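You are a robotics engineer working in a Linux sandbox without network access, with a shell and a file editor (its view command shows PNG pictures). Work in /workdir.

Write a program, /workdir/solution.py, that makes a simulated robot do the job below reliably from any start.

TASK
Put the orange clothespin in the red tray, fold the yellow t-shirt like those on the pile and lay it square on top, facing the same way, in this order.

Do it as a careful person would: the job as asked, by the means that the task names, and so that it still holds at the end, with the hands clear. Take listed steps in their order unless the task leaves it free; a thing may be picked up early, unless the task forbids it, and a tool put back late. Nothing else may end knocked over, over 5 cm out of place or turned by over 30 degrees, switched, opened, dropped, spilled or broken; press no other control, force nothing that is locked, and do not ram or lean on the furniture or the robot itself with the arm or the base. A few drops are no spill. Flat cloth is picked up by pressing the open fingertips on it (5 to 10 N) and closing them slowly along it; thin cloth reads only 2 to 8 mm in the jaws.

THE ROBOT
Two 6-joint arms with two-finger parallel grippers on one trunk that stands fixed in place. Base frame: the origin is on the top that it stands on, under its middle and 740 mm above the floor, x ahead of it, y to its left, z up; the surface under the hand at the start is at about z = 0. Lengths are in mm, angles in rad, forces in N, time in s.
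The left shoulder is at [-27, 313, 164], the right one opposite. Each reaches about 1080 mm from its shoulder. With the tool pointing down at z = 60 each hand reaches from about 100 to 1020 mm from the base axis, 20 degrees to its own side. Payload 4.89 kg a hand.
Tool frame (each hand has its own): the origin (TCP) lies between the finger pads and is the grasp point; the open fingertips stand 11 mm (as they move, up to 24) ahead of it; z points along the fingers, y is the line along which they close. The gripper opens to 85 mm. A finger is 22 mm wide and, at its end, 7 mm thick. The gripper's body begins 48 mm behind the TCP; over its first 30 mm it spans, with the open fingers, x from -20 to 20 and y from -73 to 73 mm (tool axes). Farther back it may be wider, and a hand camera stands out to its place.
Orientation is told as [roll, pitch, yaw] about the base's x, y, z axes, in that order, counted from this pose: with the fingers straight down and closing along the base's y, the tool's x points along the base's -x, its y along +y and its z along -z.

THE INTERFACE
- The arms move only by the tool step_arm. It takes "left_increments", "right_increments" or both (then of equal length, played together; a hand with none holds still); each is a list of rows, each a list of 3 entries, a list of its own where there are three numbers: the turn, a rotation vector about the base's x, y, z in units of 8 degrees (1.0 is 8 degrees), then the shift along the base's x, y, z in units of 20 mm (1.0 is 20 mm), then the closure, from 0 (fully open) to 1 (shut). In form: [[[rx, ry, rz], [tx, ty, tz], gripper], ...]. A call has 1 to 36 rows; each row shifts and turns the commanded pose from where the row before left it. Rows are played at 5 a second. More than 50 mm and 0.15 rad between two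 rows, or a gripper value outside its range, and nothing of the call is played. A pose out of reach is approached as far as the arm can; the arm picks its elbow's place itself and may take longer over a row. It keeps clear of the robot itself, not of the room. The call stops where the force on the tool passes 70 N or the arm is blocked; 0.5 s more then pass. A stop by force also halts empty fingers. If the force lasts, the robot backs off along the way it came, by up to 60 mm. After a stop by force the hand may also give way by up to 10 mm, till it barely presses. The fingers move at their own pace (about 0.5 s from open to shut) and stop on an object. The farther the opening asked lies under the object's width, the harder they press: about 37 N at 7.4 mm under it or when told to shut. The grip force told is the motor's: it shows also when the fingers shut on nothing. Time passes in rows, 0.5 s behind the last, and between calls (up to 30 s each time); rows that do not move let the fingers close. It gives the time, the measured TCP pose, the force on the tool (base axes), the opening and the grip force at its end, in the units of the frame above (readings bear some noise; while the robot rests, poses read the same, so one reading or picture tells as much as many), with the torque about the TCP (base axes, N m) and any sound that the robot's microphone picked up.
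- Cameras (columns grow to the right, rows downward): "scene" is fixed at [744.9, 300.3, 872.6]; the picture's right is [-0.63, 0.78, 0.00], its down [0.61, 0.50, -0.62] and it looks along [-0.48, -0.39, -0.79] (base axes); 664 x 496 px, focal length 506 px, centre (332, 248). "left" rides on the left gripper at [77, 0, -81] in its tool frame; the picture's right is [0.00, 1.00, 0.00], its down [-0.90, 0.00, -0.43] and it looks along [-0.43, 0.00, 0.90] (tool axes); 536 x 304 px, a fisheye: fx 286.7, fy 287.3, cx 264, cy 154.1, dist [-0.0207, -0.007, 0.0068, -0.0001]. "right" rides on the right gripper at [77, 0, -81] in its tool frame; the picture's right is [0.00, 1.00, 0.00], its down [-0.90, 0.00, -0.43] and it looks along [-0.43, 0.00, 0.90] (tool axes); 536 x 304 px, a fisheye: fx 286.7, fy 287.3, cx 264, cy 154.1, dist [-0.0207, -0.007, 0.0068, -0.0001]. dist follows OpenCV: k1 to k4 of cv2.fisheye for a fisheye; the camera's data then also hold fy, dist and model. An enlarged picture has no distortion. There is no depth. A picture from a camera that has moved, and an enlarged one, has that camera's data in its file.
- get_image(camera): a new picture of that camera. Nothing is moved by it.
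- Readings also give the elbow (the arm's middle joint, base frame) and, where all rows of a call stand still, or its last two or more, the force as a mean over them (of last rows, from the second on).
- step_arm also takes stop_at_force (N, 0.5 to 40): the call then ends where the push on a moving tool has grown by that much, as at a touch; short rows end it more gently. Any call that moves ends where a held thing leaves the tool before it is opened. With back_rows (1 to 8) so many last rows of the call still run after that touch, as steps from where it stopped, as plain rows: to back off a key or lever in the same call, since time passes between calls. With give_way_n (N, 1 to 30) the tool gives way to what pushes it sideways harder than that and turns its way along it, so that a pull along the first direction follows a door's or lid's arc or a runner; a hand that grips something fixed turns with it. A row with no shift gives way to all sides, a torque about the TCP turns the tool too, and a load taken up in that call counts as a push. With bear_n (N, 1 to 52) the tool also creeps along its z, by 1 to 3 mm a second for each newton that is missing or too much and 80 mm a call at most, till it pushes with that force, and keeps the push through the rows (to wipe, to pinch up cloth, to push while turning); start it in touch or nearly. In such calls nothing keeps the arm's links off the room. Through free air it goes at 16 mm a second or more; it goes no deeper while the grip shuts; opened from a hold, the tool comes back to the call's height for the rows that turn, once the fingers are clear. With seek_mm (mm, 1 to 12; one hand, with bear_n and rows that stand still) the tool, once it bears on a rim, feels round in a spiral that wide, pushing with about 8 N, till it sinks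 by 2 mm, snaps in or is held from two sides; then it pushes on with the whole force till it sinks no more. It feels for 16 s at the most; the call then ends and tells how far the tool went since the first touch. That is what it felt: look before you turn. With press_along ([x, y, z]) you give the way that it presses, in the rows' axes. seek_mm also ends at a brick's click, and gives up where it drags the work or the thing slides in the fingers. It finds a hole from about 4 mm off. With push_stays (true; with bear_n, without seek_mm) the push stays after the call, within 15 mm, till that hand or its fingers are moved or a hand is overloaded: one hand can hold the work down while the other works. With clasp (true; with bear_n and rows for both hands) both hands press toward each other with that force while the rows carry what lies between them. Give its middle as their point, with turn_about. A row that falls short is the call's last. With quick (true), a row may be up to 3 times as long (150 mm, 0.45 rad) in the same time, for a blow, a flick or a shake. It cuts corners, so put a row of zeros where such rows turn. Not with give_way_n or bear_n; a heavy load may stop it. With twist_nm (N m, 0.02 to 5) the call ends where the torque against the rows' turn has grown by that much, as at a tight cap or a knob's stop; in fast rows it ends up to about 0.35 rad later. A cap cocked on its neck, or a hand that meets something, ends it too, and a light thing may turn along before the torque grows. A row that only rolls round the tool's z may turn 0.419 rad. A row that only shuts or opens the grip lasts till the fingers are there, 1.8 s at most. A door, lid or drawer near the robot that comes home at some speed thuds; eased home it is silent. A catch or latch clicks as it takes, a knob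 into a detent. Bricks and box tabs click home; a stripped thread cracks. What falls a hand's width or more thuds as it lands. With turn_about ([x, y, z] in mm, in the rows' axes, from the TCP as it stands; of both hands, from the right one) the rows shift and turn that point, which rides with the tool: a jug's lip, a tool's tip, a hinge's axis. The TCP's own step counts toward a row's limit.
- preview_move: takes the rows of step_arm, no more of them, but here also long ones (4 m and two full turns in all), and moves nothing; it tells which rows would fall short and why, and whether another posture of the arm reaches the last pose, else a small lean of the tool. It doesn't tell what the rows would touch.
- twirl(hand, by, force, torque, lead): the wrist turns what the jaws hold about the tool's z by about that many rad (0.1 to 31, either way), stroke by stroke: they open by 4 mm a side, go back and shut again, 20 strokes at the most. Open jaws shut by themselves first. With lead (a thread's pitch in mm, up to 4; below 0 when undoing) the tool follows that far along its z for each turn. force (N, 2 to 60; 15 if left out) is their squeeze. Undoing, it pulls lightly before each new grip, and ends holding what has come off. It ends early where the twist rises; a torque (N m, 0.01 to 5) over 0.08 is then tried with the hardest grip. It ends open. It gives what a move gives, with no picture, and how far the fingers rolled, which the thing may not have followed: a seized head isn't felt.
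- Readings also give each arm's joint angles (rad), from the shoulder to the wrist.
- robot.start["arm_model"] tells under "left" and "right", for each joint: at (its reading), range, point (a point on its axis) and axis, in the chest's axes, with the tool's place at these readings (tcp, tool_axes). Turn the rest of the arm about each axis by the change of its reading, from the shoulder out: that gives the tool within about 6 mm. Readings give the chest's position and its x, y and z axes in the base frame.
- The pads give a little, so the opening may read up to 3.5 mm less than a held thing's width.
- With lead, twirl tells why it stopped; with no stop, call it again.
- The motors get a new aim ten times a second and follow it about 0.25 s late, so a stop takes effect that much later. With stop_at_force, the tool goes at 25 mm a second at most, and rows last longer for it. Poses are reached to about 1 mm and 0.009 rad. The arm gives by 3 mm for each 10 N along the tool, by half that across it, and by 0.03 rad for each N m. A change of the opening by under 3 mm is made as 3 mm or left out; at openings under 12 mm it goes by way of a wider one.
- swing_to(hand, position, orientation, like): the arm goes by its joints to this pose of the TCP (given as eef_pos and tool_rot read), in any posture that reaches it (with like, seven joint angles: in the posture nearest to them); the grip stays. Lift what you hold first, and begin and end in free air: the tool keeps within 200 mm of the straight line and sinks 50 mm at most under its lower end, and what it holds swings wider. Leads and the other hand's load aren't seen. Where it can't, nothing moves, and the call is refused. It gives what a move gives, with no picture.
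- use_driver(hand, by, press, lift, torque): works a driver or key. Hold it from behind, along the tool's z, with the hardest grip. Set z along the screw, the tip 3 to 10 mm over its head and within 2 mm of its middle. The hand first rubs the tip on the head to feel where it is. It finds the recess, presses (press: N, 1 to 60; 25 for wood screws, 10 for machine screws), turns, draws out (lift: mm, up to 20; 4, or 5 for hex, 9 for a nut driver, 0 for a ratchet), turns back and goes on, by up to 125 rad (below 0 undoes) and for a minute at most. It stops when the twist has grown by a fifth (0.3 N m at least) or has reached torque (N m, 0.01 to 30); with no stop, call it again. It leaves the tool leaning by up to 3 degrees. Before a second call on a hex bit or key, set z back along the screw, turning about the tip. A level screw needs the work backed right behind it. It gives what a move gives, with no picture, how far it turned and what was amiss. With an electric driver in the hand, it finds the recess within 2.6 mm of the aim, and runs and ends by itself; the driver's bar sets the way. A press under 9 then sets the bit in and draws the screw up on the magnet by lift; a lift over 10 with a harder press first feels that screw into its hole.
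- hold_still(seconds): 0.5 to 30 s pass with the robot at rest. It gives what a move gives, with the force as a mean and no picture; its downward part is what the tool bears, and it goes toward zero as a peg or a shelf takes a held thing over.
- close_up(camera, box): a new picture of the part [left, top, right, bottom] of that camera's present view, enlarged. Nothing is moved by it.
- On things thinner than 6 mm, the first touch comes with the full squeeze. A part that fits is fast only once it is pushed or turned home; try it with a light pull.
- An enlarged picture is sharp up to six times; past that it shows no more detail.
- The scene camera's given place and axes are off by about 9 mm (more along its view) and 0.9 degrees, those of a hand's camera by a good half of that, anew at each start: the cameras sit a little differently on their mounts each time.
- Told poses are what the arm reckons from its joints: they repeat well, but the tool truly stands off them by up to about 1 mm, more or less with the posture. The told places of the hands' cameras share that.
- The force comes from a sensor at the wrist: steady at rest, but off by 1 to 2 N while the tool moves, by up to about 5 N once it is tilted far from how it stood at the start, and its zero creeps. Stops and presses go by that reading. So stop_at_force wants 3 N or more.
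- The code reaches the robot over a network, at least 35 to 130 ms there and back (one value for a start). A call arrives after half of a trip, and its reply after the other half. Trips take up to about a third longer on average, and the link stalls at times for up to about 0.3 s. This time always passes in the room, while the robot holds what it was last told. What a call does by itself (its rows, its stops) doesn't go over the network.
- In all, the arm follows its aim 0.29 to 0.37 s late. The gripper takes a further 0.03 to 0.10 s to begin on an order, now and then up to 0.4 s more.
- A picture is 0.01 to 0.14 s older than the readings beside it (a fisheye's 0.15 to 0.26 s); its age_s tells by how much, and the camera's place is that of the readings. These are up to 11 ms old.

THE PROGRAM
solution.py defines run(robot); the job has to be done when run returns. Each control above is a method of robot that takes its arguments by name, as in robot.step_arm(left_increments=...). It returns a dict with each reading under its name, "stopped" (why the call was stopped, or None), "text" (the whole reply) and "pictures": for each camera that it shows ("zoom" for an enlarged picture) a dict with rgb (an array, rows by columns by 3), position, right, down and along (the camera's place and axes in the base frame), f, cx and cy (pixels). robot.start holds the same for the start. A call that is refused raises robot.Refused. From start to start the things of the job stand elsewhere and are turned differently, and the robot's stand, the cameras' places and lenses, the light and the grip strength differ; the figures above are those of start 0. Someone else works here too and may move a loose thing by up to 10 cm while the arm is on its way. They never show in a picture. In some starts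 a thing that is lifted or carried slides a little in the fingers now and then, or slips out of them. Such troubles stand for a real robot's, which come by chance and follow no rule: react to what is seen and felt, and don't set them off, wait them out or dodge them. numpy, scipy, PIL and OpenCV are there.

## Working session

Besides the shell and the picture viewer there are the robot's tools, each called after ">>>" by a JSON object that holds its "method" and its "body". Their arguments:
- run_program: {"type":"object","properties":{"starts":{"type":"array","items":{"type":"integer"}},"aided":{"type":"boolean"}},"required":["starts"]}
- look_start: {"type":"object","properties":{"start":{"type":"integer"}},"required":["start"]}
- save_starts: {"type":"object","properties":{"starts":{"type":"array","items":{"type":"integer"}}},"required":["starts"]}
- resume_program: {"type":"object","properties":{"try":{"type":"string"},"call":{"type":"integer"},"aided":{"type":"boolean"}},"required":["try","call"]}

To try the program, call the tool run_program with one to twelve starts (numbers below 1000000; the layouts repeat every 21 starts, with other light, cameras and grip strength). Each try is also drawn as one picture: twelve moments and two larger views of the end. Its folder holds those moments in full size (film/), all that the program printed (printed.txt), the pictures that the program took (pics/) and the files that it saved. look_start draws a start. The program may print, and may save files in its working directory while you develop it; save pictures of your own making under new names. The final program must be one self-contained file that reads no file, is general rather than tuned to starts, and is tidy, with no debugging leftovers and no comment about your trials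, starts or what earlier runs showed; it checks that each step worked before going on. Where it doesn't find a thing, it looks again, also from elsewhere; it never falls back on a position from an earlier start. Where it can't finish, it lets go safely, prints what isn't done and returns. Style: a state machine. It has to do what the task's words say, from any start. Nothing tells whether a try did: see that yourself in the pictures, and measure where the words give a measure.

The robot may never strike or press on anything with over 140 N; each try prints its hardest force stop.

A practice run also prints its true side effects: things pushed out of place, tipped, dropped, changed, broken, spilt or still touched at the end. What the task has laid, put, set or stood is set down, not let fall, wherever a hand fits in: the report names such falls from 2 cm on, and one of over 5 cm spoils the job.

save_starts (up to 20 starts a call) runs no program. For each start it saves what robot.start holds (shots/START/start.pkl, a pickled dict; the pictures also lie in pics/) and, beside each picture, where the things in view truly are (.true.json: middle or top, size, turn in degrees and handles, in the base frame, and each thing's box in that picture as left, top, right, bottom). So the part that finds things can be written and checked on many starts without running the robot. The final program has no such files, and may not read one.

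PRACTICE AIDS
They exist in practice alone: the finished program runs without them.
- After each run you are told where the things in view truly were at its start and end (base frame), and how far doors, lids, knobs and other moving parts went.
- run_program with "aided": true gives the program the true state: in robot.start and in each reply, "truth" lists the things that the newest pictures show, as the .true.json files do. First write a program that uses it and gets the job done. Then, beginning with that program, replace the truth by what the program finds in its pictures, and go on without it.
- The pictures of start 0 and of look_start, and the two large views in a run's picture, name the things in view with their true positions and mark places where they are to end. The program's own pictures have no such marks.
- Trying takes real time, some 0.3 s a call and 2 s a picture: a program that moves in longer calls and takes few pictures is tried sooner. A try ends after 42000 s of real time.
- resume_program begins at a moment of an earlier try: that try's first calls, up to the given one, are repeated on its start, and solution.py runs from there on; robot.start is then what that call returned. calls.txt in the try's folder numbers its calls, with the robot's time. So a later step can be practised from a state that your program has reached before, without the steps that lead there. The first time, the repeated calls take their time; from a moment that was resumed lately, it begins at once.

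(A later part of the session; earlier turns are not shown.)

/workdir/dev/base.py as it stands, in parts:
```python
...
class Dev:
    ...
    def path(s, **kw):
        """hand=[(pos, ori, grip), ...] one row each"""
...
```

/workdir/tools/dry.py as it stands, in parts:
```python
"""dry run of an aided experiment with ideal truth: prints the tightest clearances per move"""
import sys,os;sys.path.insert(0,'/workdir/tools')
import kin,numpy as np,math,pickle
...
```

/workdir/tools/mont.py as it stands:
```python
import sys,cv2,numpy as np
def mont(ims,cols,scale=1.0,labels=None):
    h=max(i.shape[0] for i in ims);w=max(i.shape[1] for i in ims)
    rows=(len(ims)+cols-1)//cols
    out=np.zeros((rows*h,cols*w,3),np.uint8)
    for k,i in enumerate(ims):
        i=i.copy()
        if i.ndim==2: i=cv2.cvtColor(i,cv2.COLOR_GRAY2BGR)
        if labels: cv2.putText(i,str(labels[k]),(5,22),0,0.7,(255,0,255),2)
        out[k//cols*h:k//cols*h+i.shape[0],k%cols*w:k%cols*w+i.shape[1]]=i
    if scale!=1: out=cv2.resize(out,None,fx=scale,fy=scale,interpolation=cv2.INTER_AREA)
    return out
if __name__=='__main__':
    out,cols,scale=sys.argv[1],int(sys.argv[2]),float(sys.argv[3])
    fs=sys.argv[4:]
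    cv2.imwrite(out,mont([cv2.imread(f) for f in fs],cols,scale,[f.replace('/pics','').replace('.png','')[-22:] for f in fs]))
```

```bash
cd /workdir; cut -c1-260 runs/007_start1/log.txt; echo; cut -c1-260 runs/007_start3/log.txt | tail -18; ls runs/007_start1/pics | grep png | tr '\n' ' '
cat > tools/stage.py <<'E'
"""stage.py run kind index out [scale] [cols]: montage of the index-th picture of that kind over all starts of a run"""
import sys,glob,cv2,re
sys.path.insert(0,'/workdir/tools')
from mont import mont
run,kind,idx,out=sys.argv[1:5]; sc=float(sys.argv[5]) if len(sys.argv)>5 else 0.85; cols=int(sys.argv[6]) if len(sys.argv)>6 else 4
order=[1,3,5,9,11,17,13,10,0,4,2,16]
ds=sorted(glob.glob(f'/workdir/runs/{run}_start*'),key=lambda d:(lambda s:order.index(s) if s in order else 100+s)(int(d.split('start')[1])))
ims=[];lb=[]
for d in ds:
    fs=sorted(glob.glob(f'{d}/pics/*{kind}.png'))
    for i in idx.split(','):
        try: ims.append(cv2.imread(fs[int(i)]));lb.append(d.split('start')[1])
        except IndexError: pass
cv2.imwrite('/workdir/view/'+out+'.png',mont(ims,cols,sc,lb))
E
python3 tools/stage.py 007 zoom 11 a 0.8; python3 tools/stage.py 007 zoom 14 b 0.7
```

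```text
[0] variant 0 half 0 grip 0 lay 0
[22] [157. 199.] {'name': 'folded blue t-shirt', 'centre': [102.0, 195.0, 42.0], 'size': [189.0, 229.0, 21.0], 'yaw': -88.0, 'tilt': 0, 'foot_top_z': [32.0, 53.0]}
[42]  down t 23.6 l: p[430, -411, 3] F[1, -1, 3] w62.5 r: p[527, -584, 2] F[0, 1, 4] w62.8
[84]  shut t 26.5 l: p[429, -411, 3] F[1, 0, 3] w4.3 r: p[527, -585, 2] F[-2, 1, 7] w3.2
[230] up t 30.3 l: p[560, 1, 400] F[1, -1, -1] w4.3 r: p[559, -400, 400] F[0, 1, 1] w3.2
[363] laid t 34.1 l: p[350, 29, 14] F[0, -2, 0] w4.3 r: p[350, -428, 15] F[0, 2, 1] w3.2
[393] S1 own [[590, -19, 3], [595, -338, 5], [331, -407, 12], [366, 8, 5]] neck [471, -203, 6] open 0.64 top 29.0 corners [[595, -338], [590, -19], [332, 24], [313, -414]]
[415]  down t 43.3 l: p[586, -31, 1] F[-2, 1, 7] w36.0 r: p[591, -325, 2] F[-2, 1, 8] w36.4
[444]  shut t 45.1 l: p[570, -32, 2] F[2, 0, 5] w2.3 r: p[574, -326, 2] F[2, 0, 8] w2.3
[490] hang t 49.0 l: p[247, -34, 464] F[0, -1, -1] w2.3 r: p[253, -332, 465] F[-1, 0, 0] w2.3
[493] hang own [[248, -25, 464], [254, -345, 470], [288, -373, 131], [278, 12, 129]] neck [250, -199, 57] open 0.13 top 477.0 corners [[235, -379], [301, -377], [285, 17], [249, 6]]
[516] turned own [[161, -192, 464], [388, -416, 469], [414, -419, 129], [137, -165, 127]] neck [263, -337, 58] open 0.17 top 476.0 corners [[389, -465], [424, -410], [139, -157], [122, -189]]
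[566] laid t 55.8 l: p[533, 167, 12] F[0, 0, 0] w2.0 r: p[742, -44, 13] F[-1, 0, 0] w2.3
[582] S2 own [[530, 179, 5], [761, -42, 11], [557, -268, 7], [317, -23, 1]] neck [358, -236, 2] open 0.94 top 40.0 corners [[526, -315], [761, -42], [530, 179], [274, -72]]
[582] len 419.0 own uv [[420, 160], [418, -160], [113, -167], [127, 176]]
[596]  down t 64.6 l: p[521, 165, 1] F[0, -2, 9] w36.4 r: p[328, -26, 3] F[-1, -2, 11] w36.4
[625]  shut t 66.5 l: p[533, 154, 2] F[-1, 1, 8] w0.0 r: p[341, -37, 4] F[-2, 2, 10] w4.3
[674] folded t 69.3 l: p[604, 86, 11] F[-1, -1, -1] w0.0 r: p[423, -118, 12] F[0, 0, 2] w4.3
[698] side own [[515, 159, 6], [760, -39, 11], [558, -267, 7], [423, -121, 22]] neck [358, -236, 2] open 0.76 top 42.0 corners [[539, -313], [760, -39], [515, 159], [318, -211]]
[698] widths [[-177, 83], [-191, 82], [-160, 87], [-161, 112], [-161, 152]] u [-17, 421]
[717]  down t 77.9 l: p[747, -49, 1] F[-2, -1, 6] w36.7 r: p[556, -258, 4] F[0, -3, 12] w36.7
[752]  shut t 79.7 l: p[735, -38, 2] F[1, -1, 5] w2.3 r: p[543, -246, 5] F[3, -2, 14] w7.2
[803] folded t 82.5 l: p[667, 26, 12] F[0, -1, 0] w2.3 r: p[471, -179, 13] F[0, -1, 2] w6.5
[827] side own [[523, 158, 8], [660, 53, 13], [469, -186, 15], [426, -121, 22]] neck [361, -236, 2] open 0.54 top 42.0 corners [[420, -289], [713, 9], [523, 158], [316, -180]]
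[827] widths [[-90, 80], [-85, 80], [-88, 83], [-89, 106], [-89, 143]] u [-13, 424]
[839]  down t 91.2 l: p[590, 104, 3] F[-1, 0, 4] w40.3 r: p[687, 11, 5] F[-2, 0, 8] w40.0
[872]  shut t 93.7 l: p[577, 90, 3] F[1, 0, 5] w3.2 r: p[674, -4, 5] F[0, 2, 6] w5.2
[922] half t 97.1 l: p[338, -162, 22] F[-1, 0, 1] w3.2 r: p[434, -256, 24] F[0, 1, 2] w5.2
[951] half own [[268, -122, 4], [372, -256, 5], [473, -187, 14], [430, -121, 22]] neck [363, -233, 2] open 0.28 top 45.0 corners [[414, -293], [559, -150], [437, -38], [268, -122]]
[951] u [-12, 199] v [-88, 139] own [[19, 146], [-7, -22], [113, -48], [131, 29]] neck [4, 1]
[968] at edge t 106.5 l: p[317, -186, 5] F[-1, 0, 1] w54.4 r: p[413, -278, 8] F[0, 1, 2] w54.0
[1007] gripped t 108.5 l: p[335, -166, 4] F[-1, -3, 8] w3.6 r: p[432, -260, 8] F[-3, -2, 14] w6.5
[1055] lifted t 111.5 l: p[437, -55, 290] F[0, -1, -1] w3.6 r: p[537, -151, 290] F[-1, 0, 0] w5.9
[1058] lifted own [[402, -11, 267], [496, -148, 291], [473, -191, 29], [425, -132, 45]] neck [368, -229, 2] open 0.24 top 321.0 corners [[427, -281], [553, -155], [402, -11], [318, -159]]
[1144] over t 116.4 l: p[-17, 262, 284] F[-2, -1, -1] w3.6 r: p[-13, 122, 286] F[-1, 1, 0] w5.9
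[1144] over own [[-22, 312, 266], [-40, 151, 295], [97, 74, 61], [82, 132, 56]] neck [155, 63, 8] open 0.21 top 307.0 corners [[173, 32], [203, 61], [-31, 315], [-46, 303]]
[1209] placed t 120.2 l: p[177, 268, 75] F[-2, -2, 0] w3.6 r: p[182, 129, 76] F[-1, 1, 0] w5.9
[1212] placed own [[175, 296, 45], [162, 162, 94], [99, 72, 62], [82, 132, 55]] neck [155, 63, 7] open 0.27 top 110.0 corners [[34, 92], [174, 30], [177, 300], [54, 275]]
[1239] end own [[172, 296, 34], [195, 172, 79], [98, 72, 61], [82, 132, 55]] neck [155, 63, 7] open 0.28 top 108.0 corners [[33, 91], [174, 30], [189, 301], [53, 275]]
[1239] end t 127.2 l: p[73, 201, 353] F[0, 0, 0] w85.1 r: p[254, 83, 207] F[0, 0, 1] w85.1
[1239] in pile frame: corners [[-73, -102], [66, -167], [91, 103], [-46, 82]] neck [48, -134]

[831] side own [[543, 144, 10], [664, 50, 17], [478, -200, 11], [458, -195, 7]] neck [363, -235, 2] open 0.54 top 37.0 corners [[430, -290], [719, 11], [543, 144], [307, -158]]
[831] widths [[-90, 84], [-90, 80], [-93, 80], [-95, 79], [-98, 109]] u [1, 436]
[844]  down t 90.4 l: p[316, -186, 3] F[-2, 0, 5] w48.8 r: p[414, -277, 4] F[-2, 1, 7] w48.4
[864]  shut t 92.1 l: p[332, -169, 4] F[-2, -1, 5] w0.0 r: p[431, -261, 5] F[-2, -2, 10] w1.9
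[903] half t 95.4 l: p[562, 77, 23] F[-3, 0, 0] w0.0 r: p[660, -14, 23] F[-1, -1, 1] w1.9
[925] half own [[541, 140, 9], [658, 46, 17], [634, -62, 17], [590, -50, 28]] neck [621, -97, 20] open 0.32 top 59.0 corners [[552, -162], [715, 8], [541, 140], [444, -45]]
[925] u [178, 422] v [-109, 113] own [[395, 126], [407, -23], [311, -80], [290, -39]] neck [277, -94]
[939] at edge t 103.8 l: p[585, 102, 5] F[-1, -1, 0] w54.8 r: p[684, 11, 9] F[-2, -1, 2] w54.0
[983] gripped t 106.3 l: p[568, 82, 4] F[0, 1, 6] w4.0 r: p[665, -10, 6] F[0, 1, 5] w6.8
[1032] lifted t 109.2 l: p[462, -26, 290] F[0, 0, -1] w4.0 r: p[562, -121, 290] F[-1, 0, 0] w6.0
[1034] lifted own [[430, 16, 311], [540, -88, 314], [586, -168, 14], [537, -149, 27]] neck [589, -136, 10] open 0.15 top 324.0 corners [[572, -231], [602, -189], [440, 18], [430, 16]]
[1116] over t 113.8 l: p[-16, 270, 284] F[2, -1, 0] w4.0 r: p[-13, 131, 285] F[0, 0, 0] w4.8
[1116] over own [[-5, 311, 319], [0, 174, 296], [117, 85, 36], [123, 136, 55]] neck [231, 160, 41] open 0.32 top 323.0 corners [[205, 90], [248, 200], [-12, 309], [-22, 114]]
[1191] placed t 117.3 l: p[178, 273, 75] F[1, -1, 1] w4.0 r: p[182, 135, 76] F[-1, -1, 0] w4.8
[1193] placed own [[195, 311, 107], [197, 177, 86], [93, 80, 35], [123, 136, 54]] neck [230, 160, 40] open 0.32 top 113.0 corners [[208, 88], [200, 306], [44, 298], [12, 78]]
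[1226] end own [[207, 311, 46], [200, 178, 85], [94, 80, 34], [123, 136, 54]] neck [230, 159, 39] open 0.32 top 92.0 corners [[13, 77], [233, 108], [207, 311], [36, 293]]
[1226] end t 124.0 l: p[74, 206, 354] F[1, 0, -1] w85.2 r: p[255, 89, 206] F[0, 0, 0] w84.8
[1226] in pile frame: corners [[-94, -123], [126, -96], [104, 107], [-67, 92]] neck [124, -45]
000_left.png 000_right.png 000_scene.png 002_left.png 003_right.png 005_zoom.png 006_zoom.png 009_zoom.png 010_zoom.png 012_zoom.png 013_zoom.png 016_zoom.png 017_zoom.png 019_zoom.png 020_zoom.png 032_zoom.png 039_scene.png 045_zoom.png 054_zoom.png 063_zoom.png 072_zoom.png 079_scene.png 081_scene.png 083_scene.png 088_zoom.png 089_zoom.png 090_scene.png 
```

View /workdir/view/a.png

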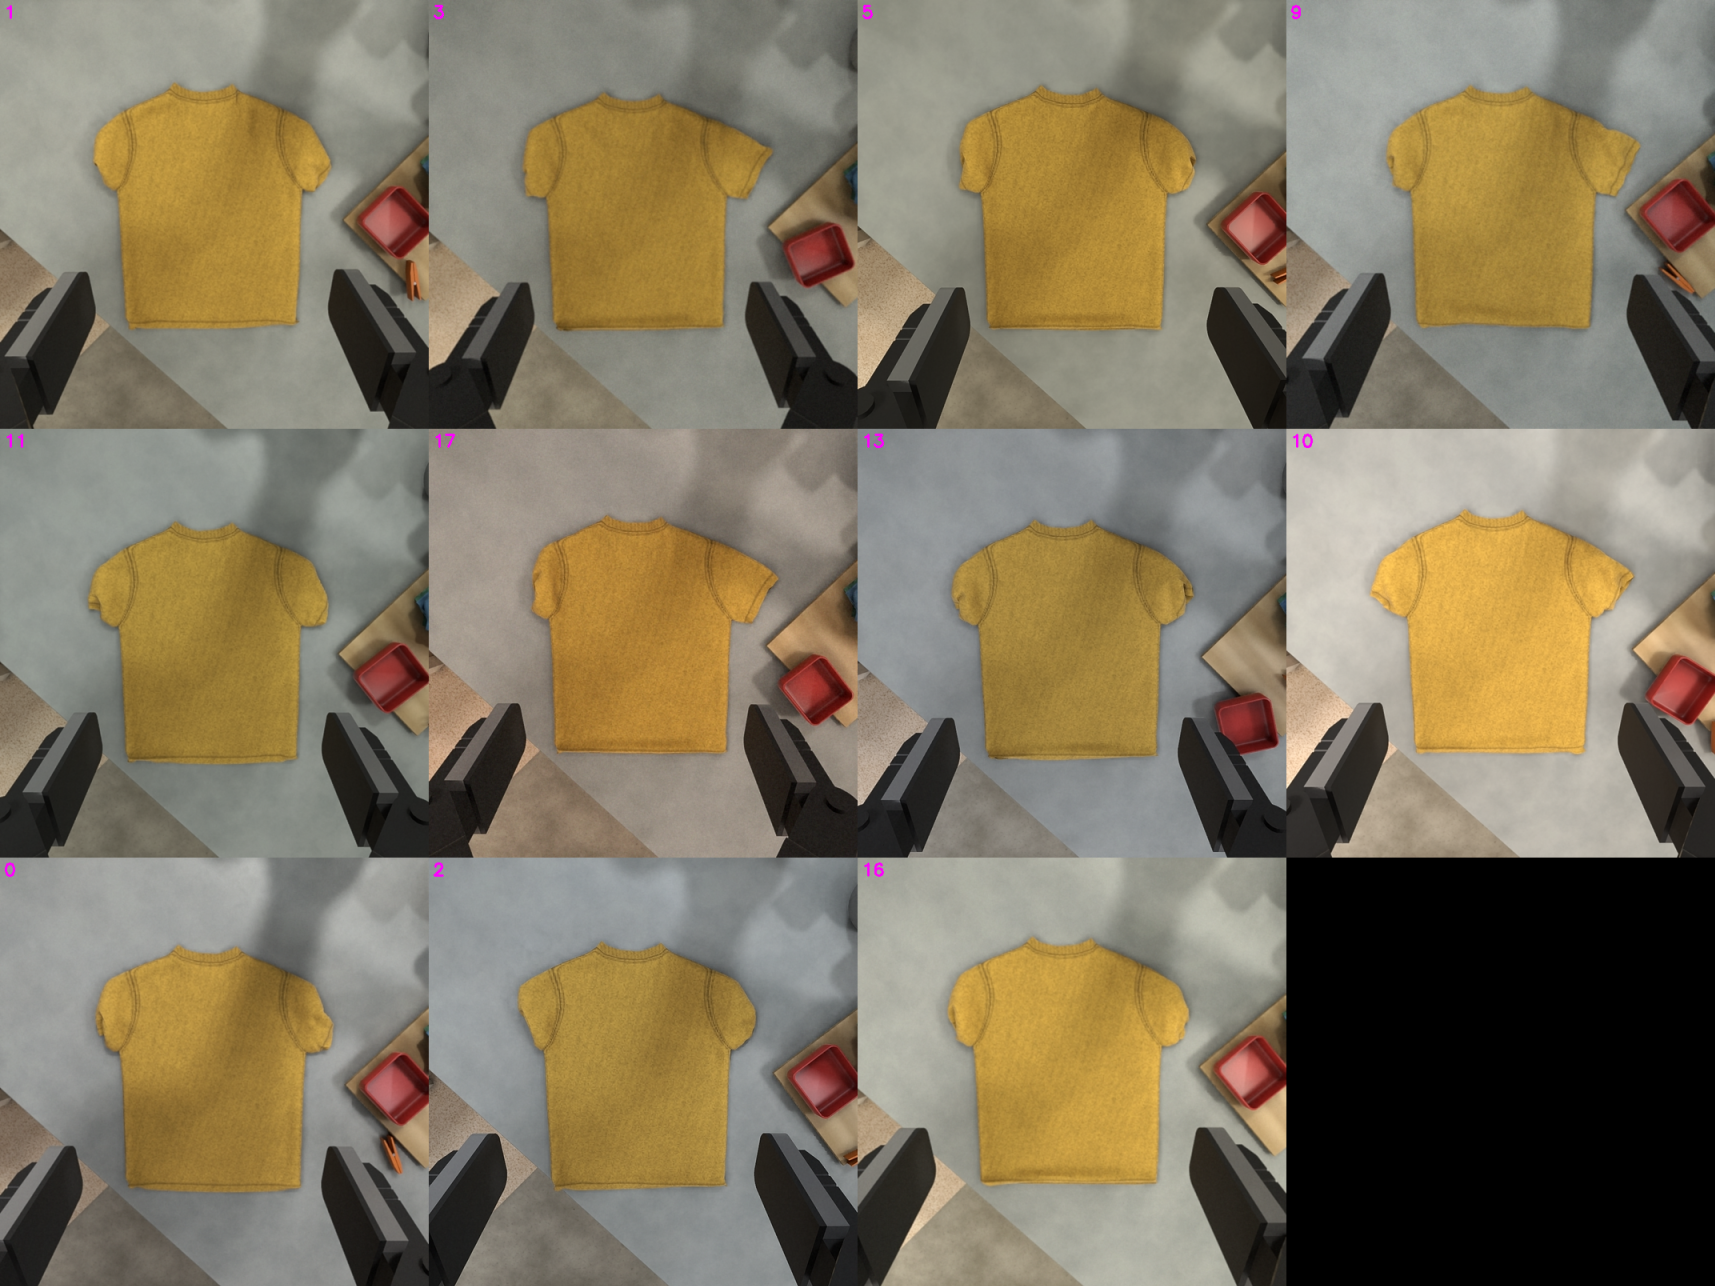

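View /workdir/view/b.png

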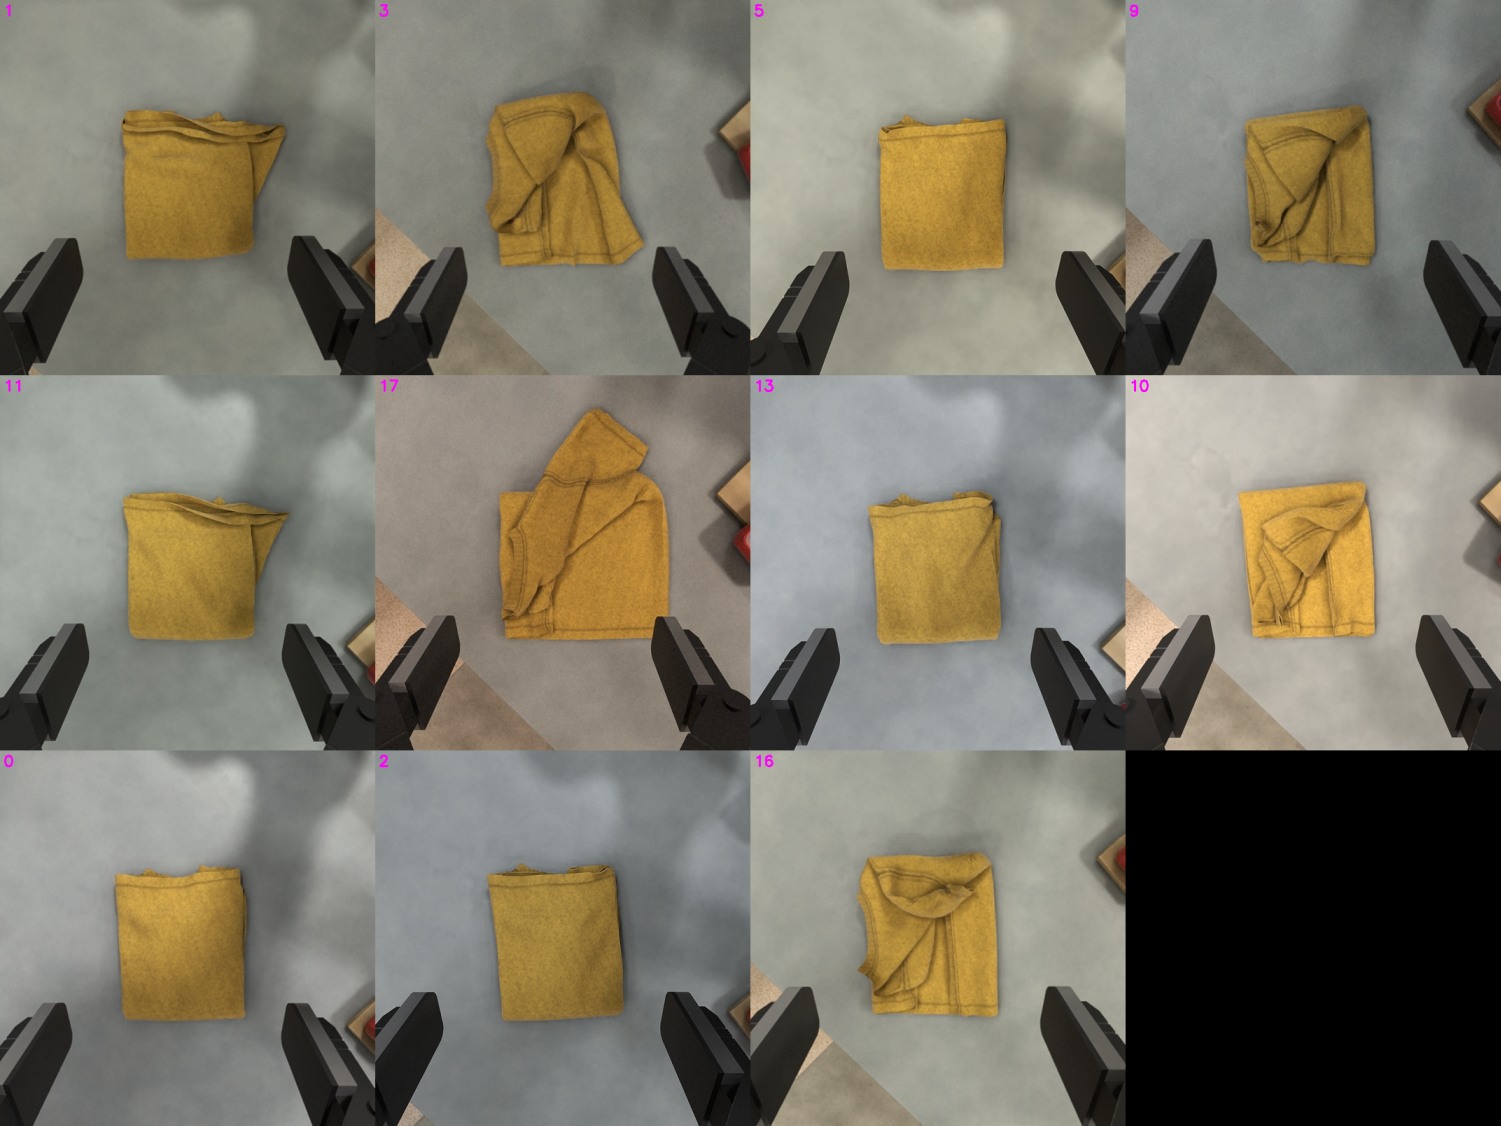

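```bash
cd /workdir && for s in 1 3 5 9 11 17 13 10 0 2 16; do echo "== $s $(head -1 runs/007_start$s/log.txt)"; grep -E "shut|gripped|lifted t|at edge" runs/007_start$s/log.txt | sed -E 's/^\[[0-9]+\] +//; s/ t [0-9.]+//; s/p\[-?[0-9]+, -?[0-9]+, (-?[0-9]+)\] F\[-?[0-9]+, -?[0-9]+, (-?[0-9]+)\]/z\1 F\2/g' | tr '\n' '|'; echo; grep -E "hang own|turned own" runs/007_start$s/log.txt | sed -E 's/ open.*//'; grep -E "own uv" runs/007_start$s/log.txt; done; python3 tools/stage.py 007 scene 1,2 a 0.55 6;  python3 tools/stage.py 007 zoom 12,13 b 0.6 6
```

```text
== 1 [0] variant 0 half 0 grip 0 lay 0
shut l: z3 F3 w4.3 r: z2 F7 w3.2|shut l: z2 F5 w2.3 r: z2 F8 w2.3|shut l: z2 F8 w0.0 r: z4 F10 w4.3|shut l: z2 F5 w2.3 r: z5 F14 w7.2|shut l: z3 F5 w3.2 r: z5 F6 w5.2|at edge l: z5 F1 w54.4 r: z8 F2 w54.0|gripped l: z4 F8 w3.6 r: z8 F14 w6.5|lifted l: z290 F-1 w3.6 r: z290 F0 w5.9|
[493] hang own [[248, -25, 464], [254, -345, 470], [288, -373, 131], [278, 12, 129]] neck [250, -199, 57]
[516] turned own [[161, -192, 464], [388, -416, 469], [414, -419, 129], [137, -165, 127]] neck [263, -337, 58]
[582] len 419.0 own uv [[420, 160], [418, -160], [113, -167], [127, 176]]
== 3 [0] variant 1 half 1 grip 0 lay 0
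shut l: z3 F2 w4.8 r: z2 F6 w4.0|shut l: z2 F7 w2.4 r: z2 F7 w2.9|shut l: z2 F8 w0.0 r: z2 F8 w2.4|shut l: z2 F5 w2.4 r: z4 F13 w7.9|shut l: z4 F5 w0.0 r: z5 F10 w1.9|at edge l: z5 F0 w54.8 r: z9 F2 w54.0|gripped l: z4 F6 w4.0 r: z6 F5 w6.8|lifted l: z290 F-1 w4.0 r: z290 F0 w6.0|
[548] hang own [[253, -19, 464], [271, -341, 470], [292, -346, 122], [215, 6, 128]] neck [252, -194, 57]
[573] turned own [[159, -191, 464], [388, -416, 469], [415, -427, 125], [103, -200, 129]] neck [262, -336, 59]
[634] len 415.0 own uv [[422, 161], [408, -161], [103, -161], [86, 236]]
== 5 [0] variant 2 half 0 grip 1 lay 0
shut l: z3 F5 w5.9 r: z2 F6 w3.1|shut l: z2 F7 w2.8 r: z2 F7 w2.8|shut l: z2 F9 w2.5 r: z4 F11 w4.0|shut l: z2 F6 w2.8 r: z4 F12 w6.5|shut l: z4 F8 w3.7 r: z4 F6 w4.3|at edge l: z17 F0 w60.5 r: z20 F0 w59.5|gripped l: z6 F6 w8.1 r: z8 F10 w4.3|lifted l: z290 F0 w7.1 r: z289 F-2 w4.3|
[548] hang own [[253, -13, 464], [259, -338, 467], [274, -363, 129], [237, 46, 140]] neck [242, -184, 58]
[575] turned own [[159, -191, 464], [389, -418, 467], [420, -425, 131], [94, -175, 142]] neck [265, -329, 59]
[636] len 418.0 own uv [[425, 161], [411, -161], [113, -171], [116, 204]]
== 9 [0] variant 3 half 1 grip 1 lay 0
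shut l: z4 F4 w5.3 r: z2 F6 w3.4|shut l: z2 F5 w2.3 r: z2 F8 w2.7|shut l: z2 F8 w2.7 r: z2 F8 w2.7|shut l: z3 F6 w2.3 r: z4 F10 w4.9|shut l: z4 F5 w0.0 r: z5 F10 w2.7|at edge l: z12 F1 w60.4 r: z15 F2 w60.0|gripped l: z5 F6 w5.3 r: z10 F10 w6.8|lifted l: z291 F-1 w4.9 r: z289 F0 w6.5|
[528] hang own [[256, -16, 463], [261, -335, 467], [284, -362, 131], [210, 1, 131]] neck [239, -185, 58]
[552] turned own [[159, -191, 463], [385, -416, 467], [419, -422, 132], [114, -205, 133]] neck [258, -335, 59]
[620] len 412.0 own uv [[410, 156], [414, -156], [115, -176], [83, 234]]
== 11 [0] variant 4 half 0 grip 2 lay 0
shut l: z4 F5 w5.9 r: z2 F6 w3.2|shut l: z2 F6 w2.7 r: z2 F6 w2.7|shut l: z2 F8 w0.0 r: z4 F10 w4.9|shut l: z3 F6 w2.7 r: z4 F9 w5.1|shut l: z4 F7 w4.1 r: z5 F5 w6.5|at edge l: z4 F3 w54.3 r: z7 F4 w54.0|gripped l: z6 F8 w3.2 r: z9 F8 w5.7|lifted l: z290 F0 w2.7 r: z290 F-2 w5.7|
[550] hang own [[253, -19, 463], [261, -340, 470], [285, -366, 130], [274, 1, 122]] neck [251, -196, 57]
[576] turned own [[160, -191, 463], [388, -416, 469], [416, -422, 131], [155, -182, 122]] neck [267, -334, 58]
[635] len 420.0 own uv [[424, 161], [417, -161], [109, -182], [118, 173]]
== 17 [0] variant 5 half 1 grip 2 lay 0
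shut l: z5 F7 w4.8 r: z2 F6 w4.5|shut l: z3 F10 w2.8 r: z2 F7 w2.8|shut l: z3 F11 w1.2 r: z2 F8 w4.0|shut l: z3 F8 w2.8 r: z4 F10 w7.5|shut l: z4 F8 w0.0 r: z5 F7 w3.5|at edge l: z4 F5 w54.8 r: z7 F3 w54.5|gripped l: z4 F5 w3.5 r: z7 F5 w4.5|lifted l: z290 F0 w3.5 r: z290 F0 w4.0|
[541] hang own [[260, -2, 463], [266, -327, 467], [287, -350, 132], [212, 24, 128]] neck [259, -183, 58]
[565] turned own [[159, -190, 463], [390, -419, 467], [428, -428, 136], [104, -207, 127]] neck [271, -334, 59]
[635] len 420.0 own uv [[423, 162], [417, -162], [127, -168], [92, 235]]
== 13 [0] variant 6 half 0 grip 0 lay 1
shut l: z4 F5 w4.8 r: z2 F3 w4.0|shut l: z2 F6 w2.4 r: z2 F7 w2.8|shut l: z2 F9 w2.4 r: z2 F8 w5.2|shut l: z3 F5 w2.4 r: z3 F10 w6.4|shut l: z4 F5 w4.8 r: z5 F7 w4.0|at edge l: z6 F1 w53.6 r: z8 F1 w54.4|gripped l: z5 F10 w4.4 r: z9 F16 w4.0|lifted l: z290 F-1 w4.4 r: z290 F-1 w3.6|
[544] hang own [[254, -26, 463], [273, -347, 468], [285, -376, 129], [249, 15, 148]] neck [255, -199, 58]
[568] turned own [[156, -187, 464], [386, -414, 468], [410, -432, 130], [112, -173, 149]] neck [265, -324, 59]
[626] len 416.0 own uv [[423, 161], [409, -161], [112, -180], [114, 219]]
== 10 [0] variant 7 half 1 grip 0 lay 1
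shut l: z4 F4 w3.8 r: z2 F3 w3.8|shut l: z2 F6 w2.4 r: z2 F8 w3.1|shut l: z2 F9 w2.8 r: z2 F8 w3.8|shut l: z2 F6 w2.4 r: z4 F10 w7.3|shut l: z5 F8 w0.0 r: z4 F9 w5.6|at edge l: z5 F2 w53.9 r: z8 F0 w53.9|gripped l: z4 F7 w4.5 r: z8 F7 w3.8|lifted l: z290 F0 w3.8 r: z290 F-1 w3.8|
[547] hang own [[252, -22, 464], [267, -342, 470], [296, -362, 130], [213, 14, 132]] neck [245, -196, 57]
[573] turned own [[162, -194, 464], [389, -416, 470], [424, -430, 134], [98, -202, 134]] neck [260, -342, 59]
[640] len 422.0 own uv [[423, 161], [420, -161], [111, -192], [94, 232]]
== 0 [0] variant 8 half 0 grip 1 lay 1
shut l: z4 F5 w4.3 r: z2 F5 w3.1|shut l: z2 F6 w2.9 r: z2 F8 w2.9|shut l: z2 F8 w1.9 r: z3 F12 w4.8|shut l: z3 F5 w2.4 r: z4 F10 w7.2|shut l: z4 F7 w4.0 r: z5 F5 w3.1|at edge l: z20 F2 w60.0 r: z21 F1 w60.0|gripped l: z7 F5 w4.3 r: z9 F11 w5.2|lifted l: z293 F0 w4.3 r: z291 F0 w4.3|
[466] hang own [[256, -6, 463], [254, -330, 470], [271, -347, 127], [268, 18, 133]] neck [240, -180, 59]
[492] turned own [[159, -190, 463], [389, -417, 471], [418, -422, 130], [150, -170, 132]] neck [261, -336, 60]
[558] len 418.0 own uv [[424, 161], [412, -161], [111, -169], [124, 173]]
== 2 [0] variant 10 half 0 grip 2 lay 1
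shut l: z3 F2 w4.7 r: z2 F3 w2.9|shut l: z2 F6 w2.3 r: z2 F6 w2.9|shut l: z3 F7 w2.9 r: z3 F11 w6.8|shut l: z2 F3 w2.3 r: z4 F10 w6.8|shut l: z5 F7 w4.4 r: z5 F5 w4.4|at edge l: z4 F2 w54.3 r: z7 F2 w54.3|gripped l: z5 F6 w4.4 r: z8 F6 w4.4|lifted l: z291 F-1 w4.4 r: z290 F-2 w4.4|
[552] hang own [[258, -12, 463], [265, -335, 467], [284, -340, 124], [291, -4, 143]] neck [274, -189, 59]
[576] turned own [[149, -181, 463], [379, -408, 467], [397, -409, 126], [153, -172, 141]] neck [268, -313, 59]
[637] len 420.0 own uv [[423, 159], [416, -159], [99, -173], [125, 184]]
== 16 [0] variant 11 half 1 grip 2 lay 1
shut l: z4 F4 w4.4 r: z2 F4 w3.6|shut l: z2 F8 w2.4 r: z2 F8 w2.8|shut l: z2 F8 w2.4 r: z3 F11 w6.4|shut l: z2 F5 w2.8 r: z4 F10 w6.8|shut l: z5 F8 w0.0 r: z5 F9 w2.0|at edge l: z3 F3 w54.0 r: z7 F2 w54.4|gripped l: z4 F5 w4.0 r: z8 F8 w4.4|lifted l: z290 F-1 w4.0 r: z290 F0 w4.0|
[526] hang own [[252, -20, 464], [264, -345, 466], [266, -362, 128], [244, 28, 137]] neck [233, -197, 58]
[551] turned own [[160, -192, 464], [389, -421, 465], [418, -425, 131], [132, -172, 133]] neck [259, -341, 60]
[616] len 421.0 own uv [[425, 161], [417, -161], [114, -180], [121, 183]]
```

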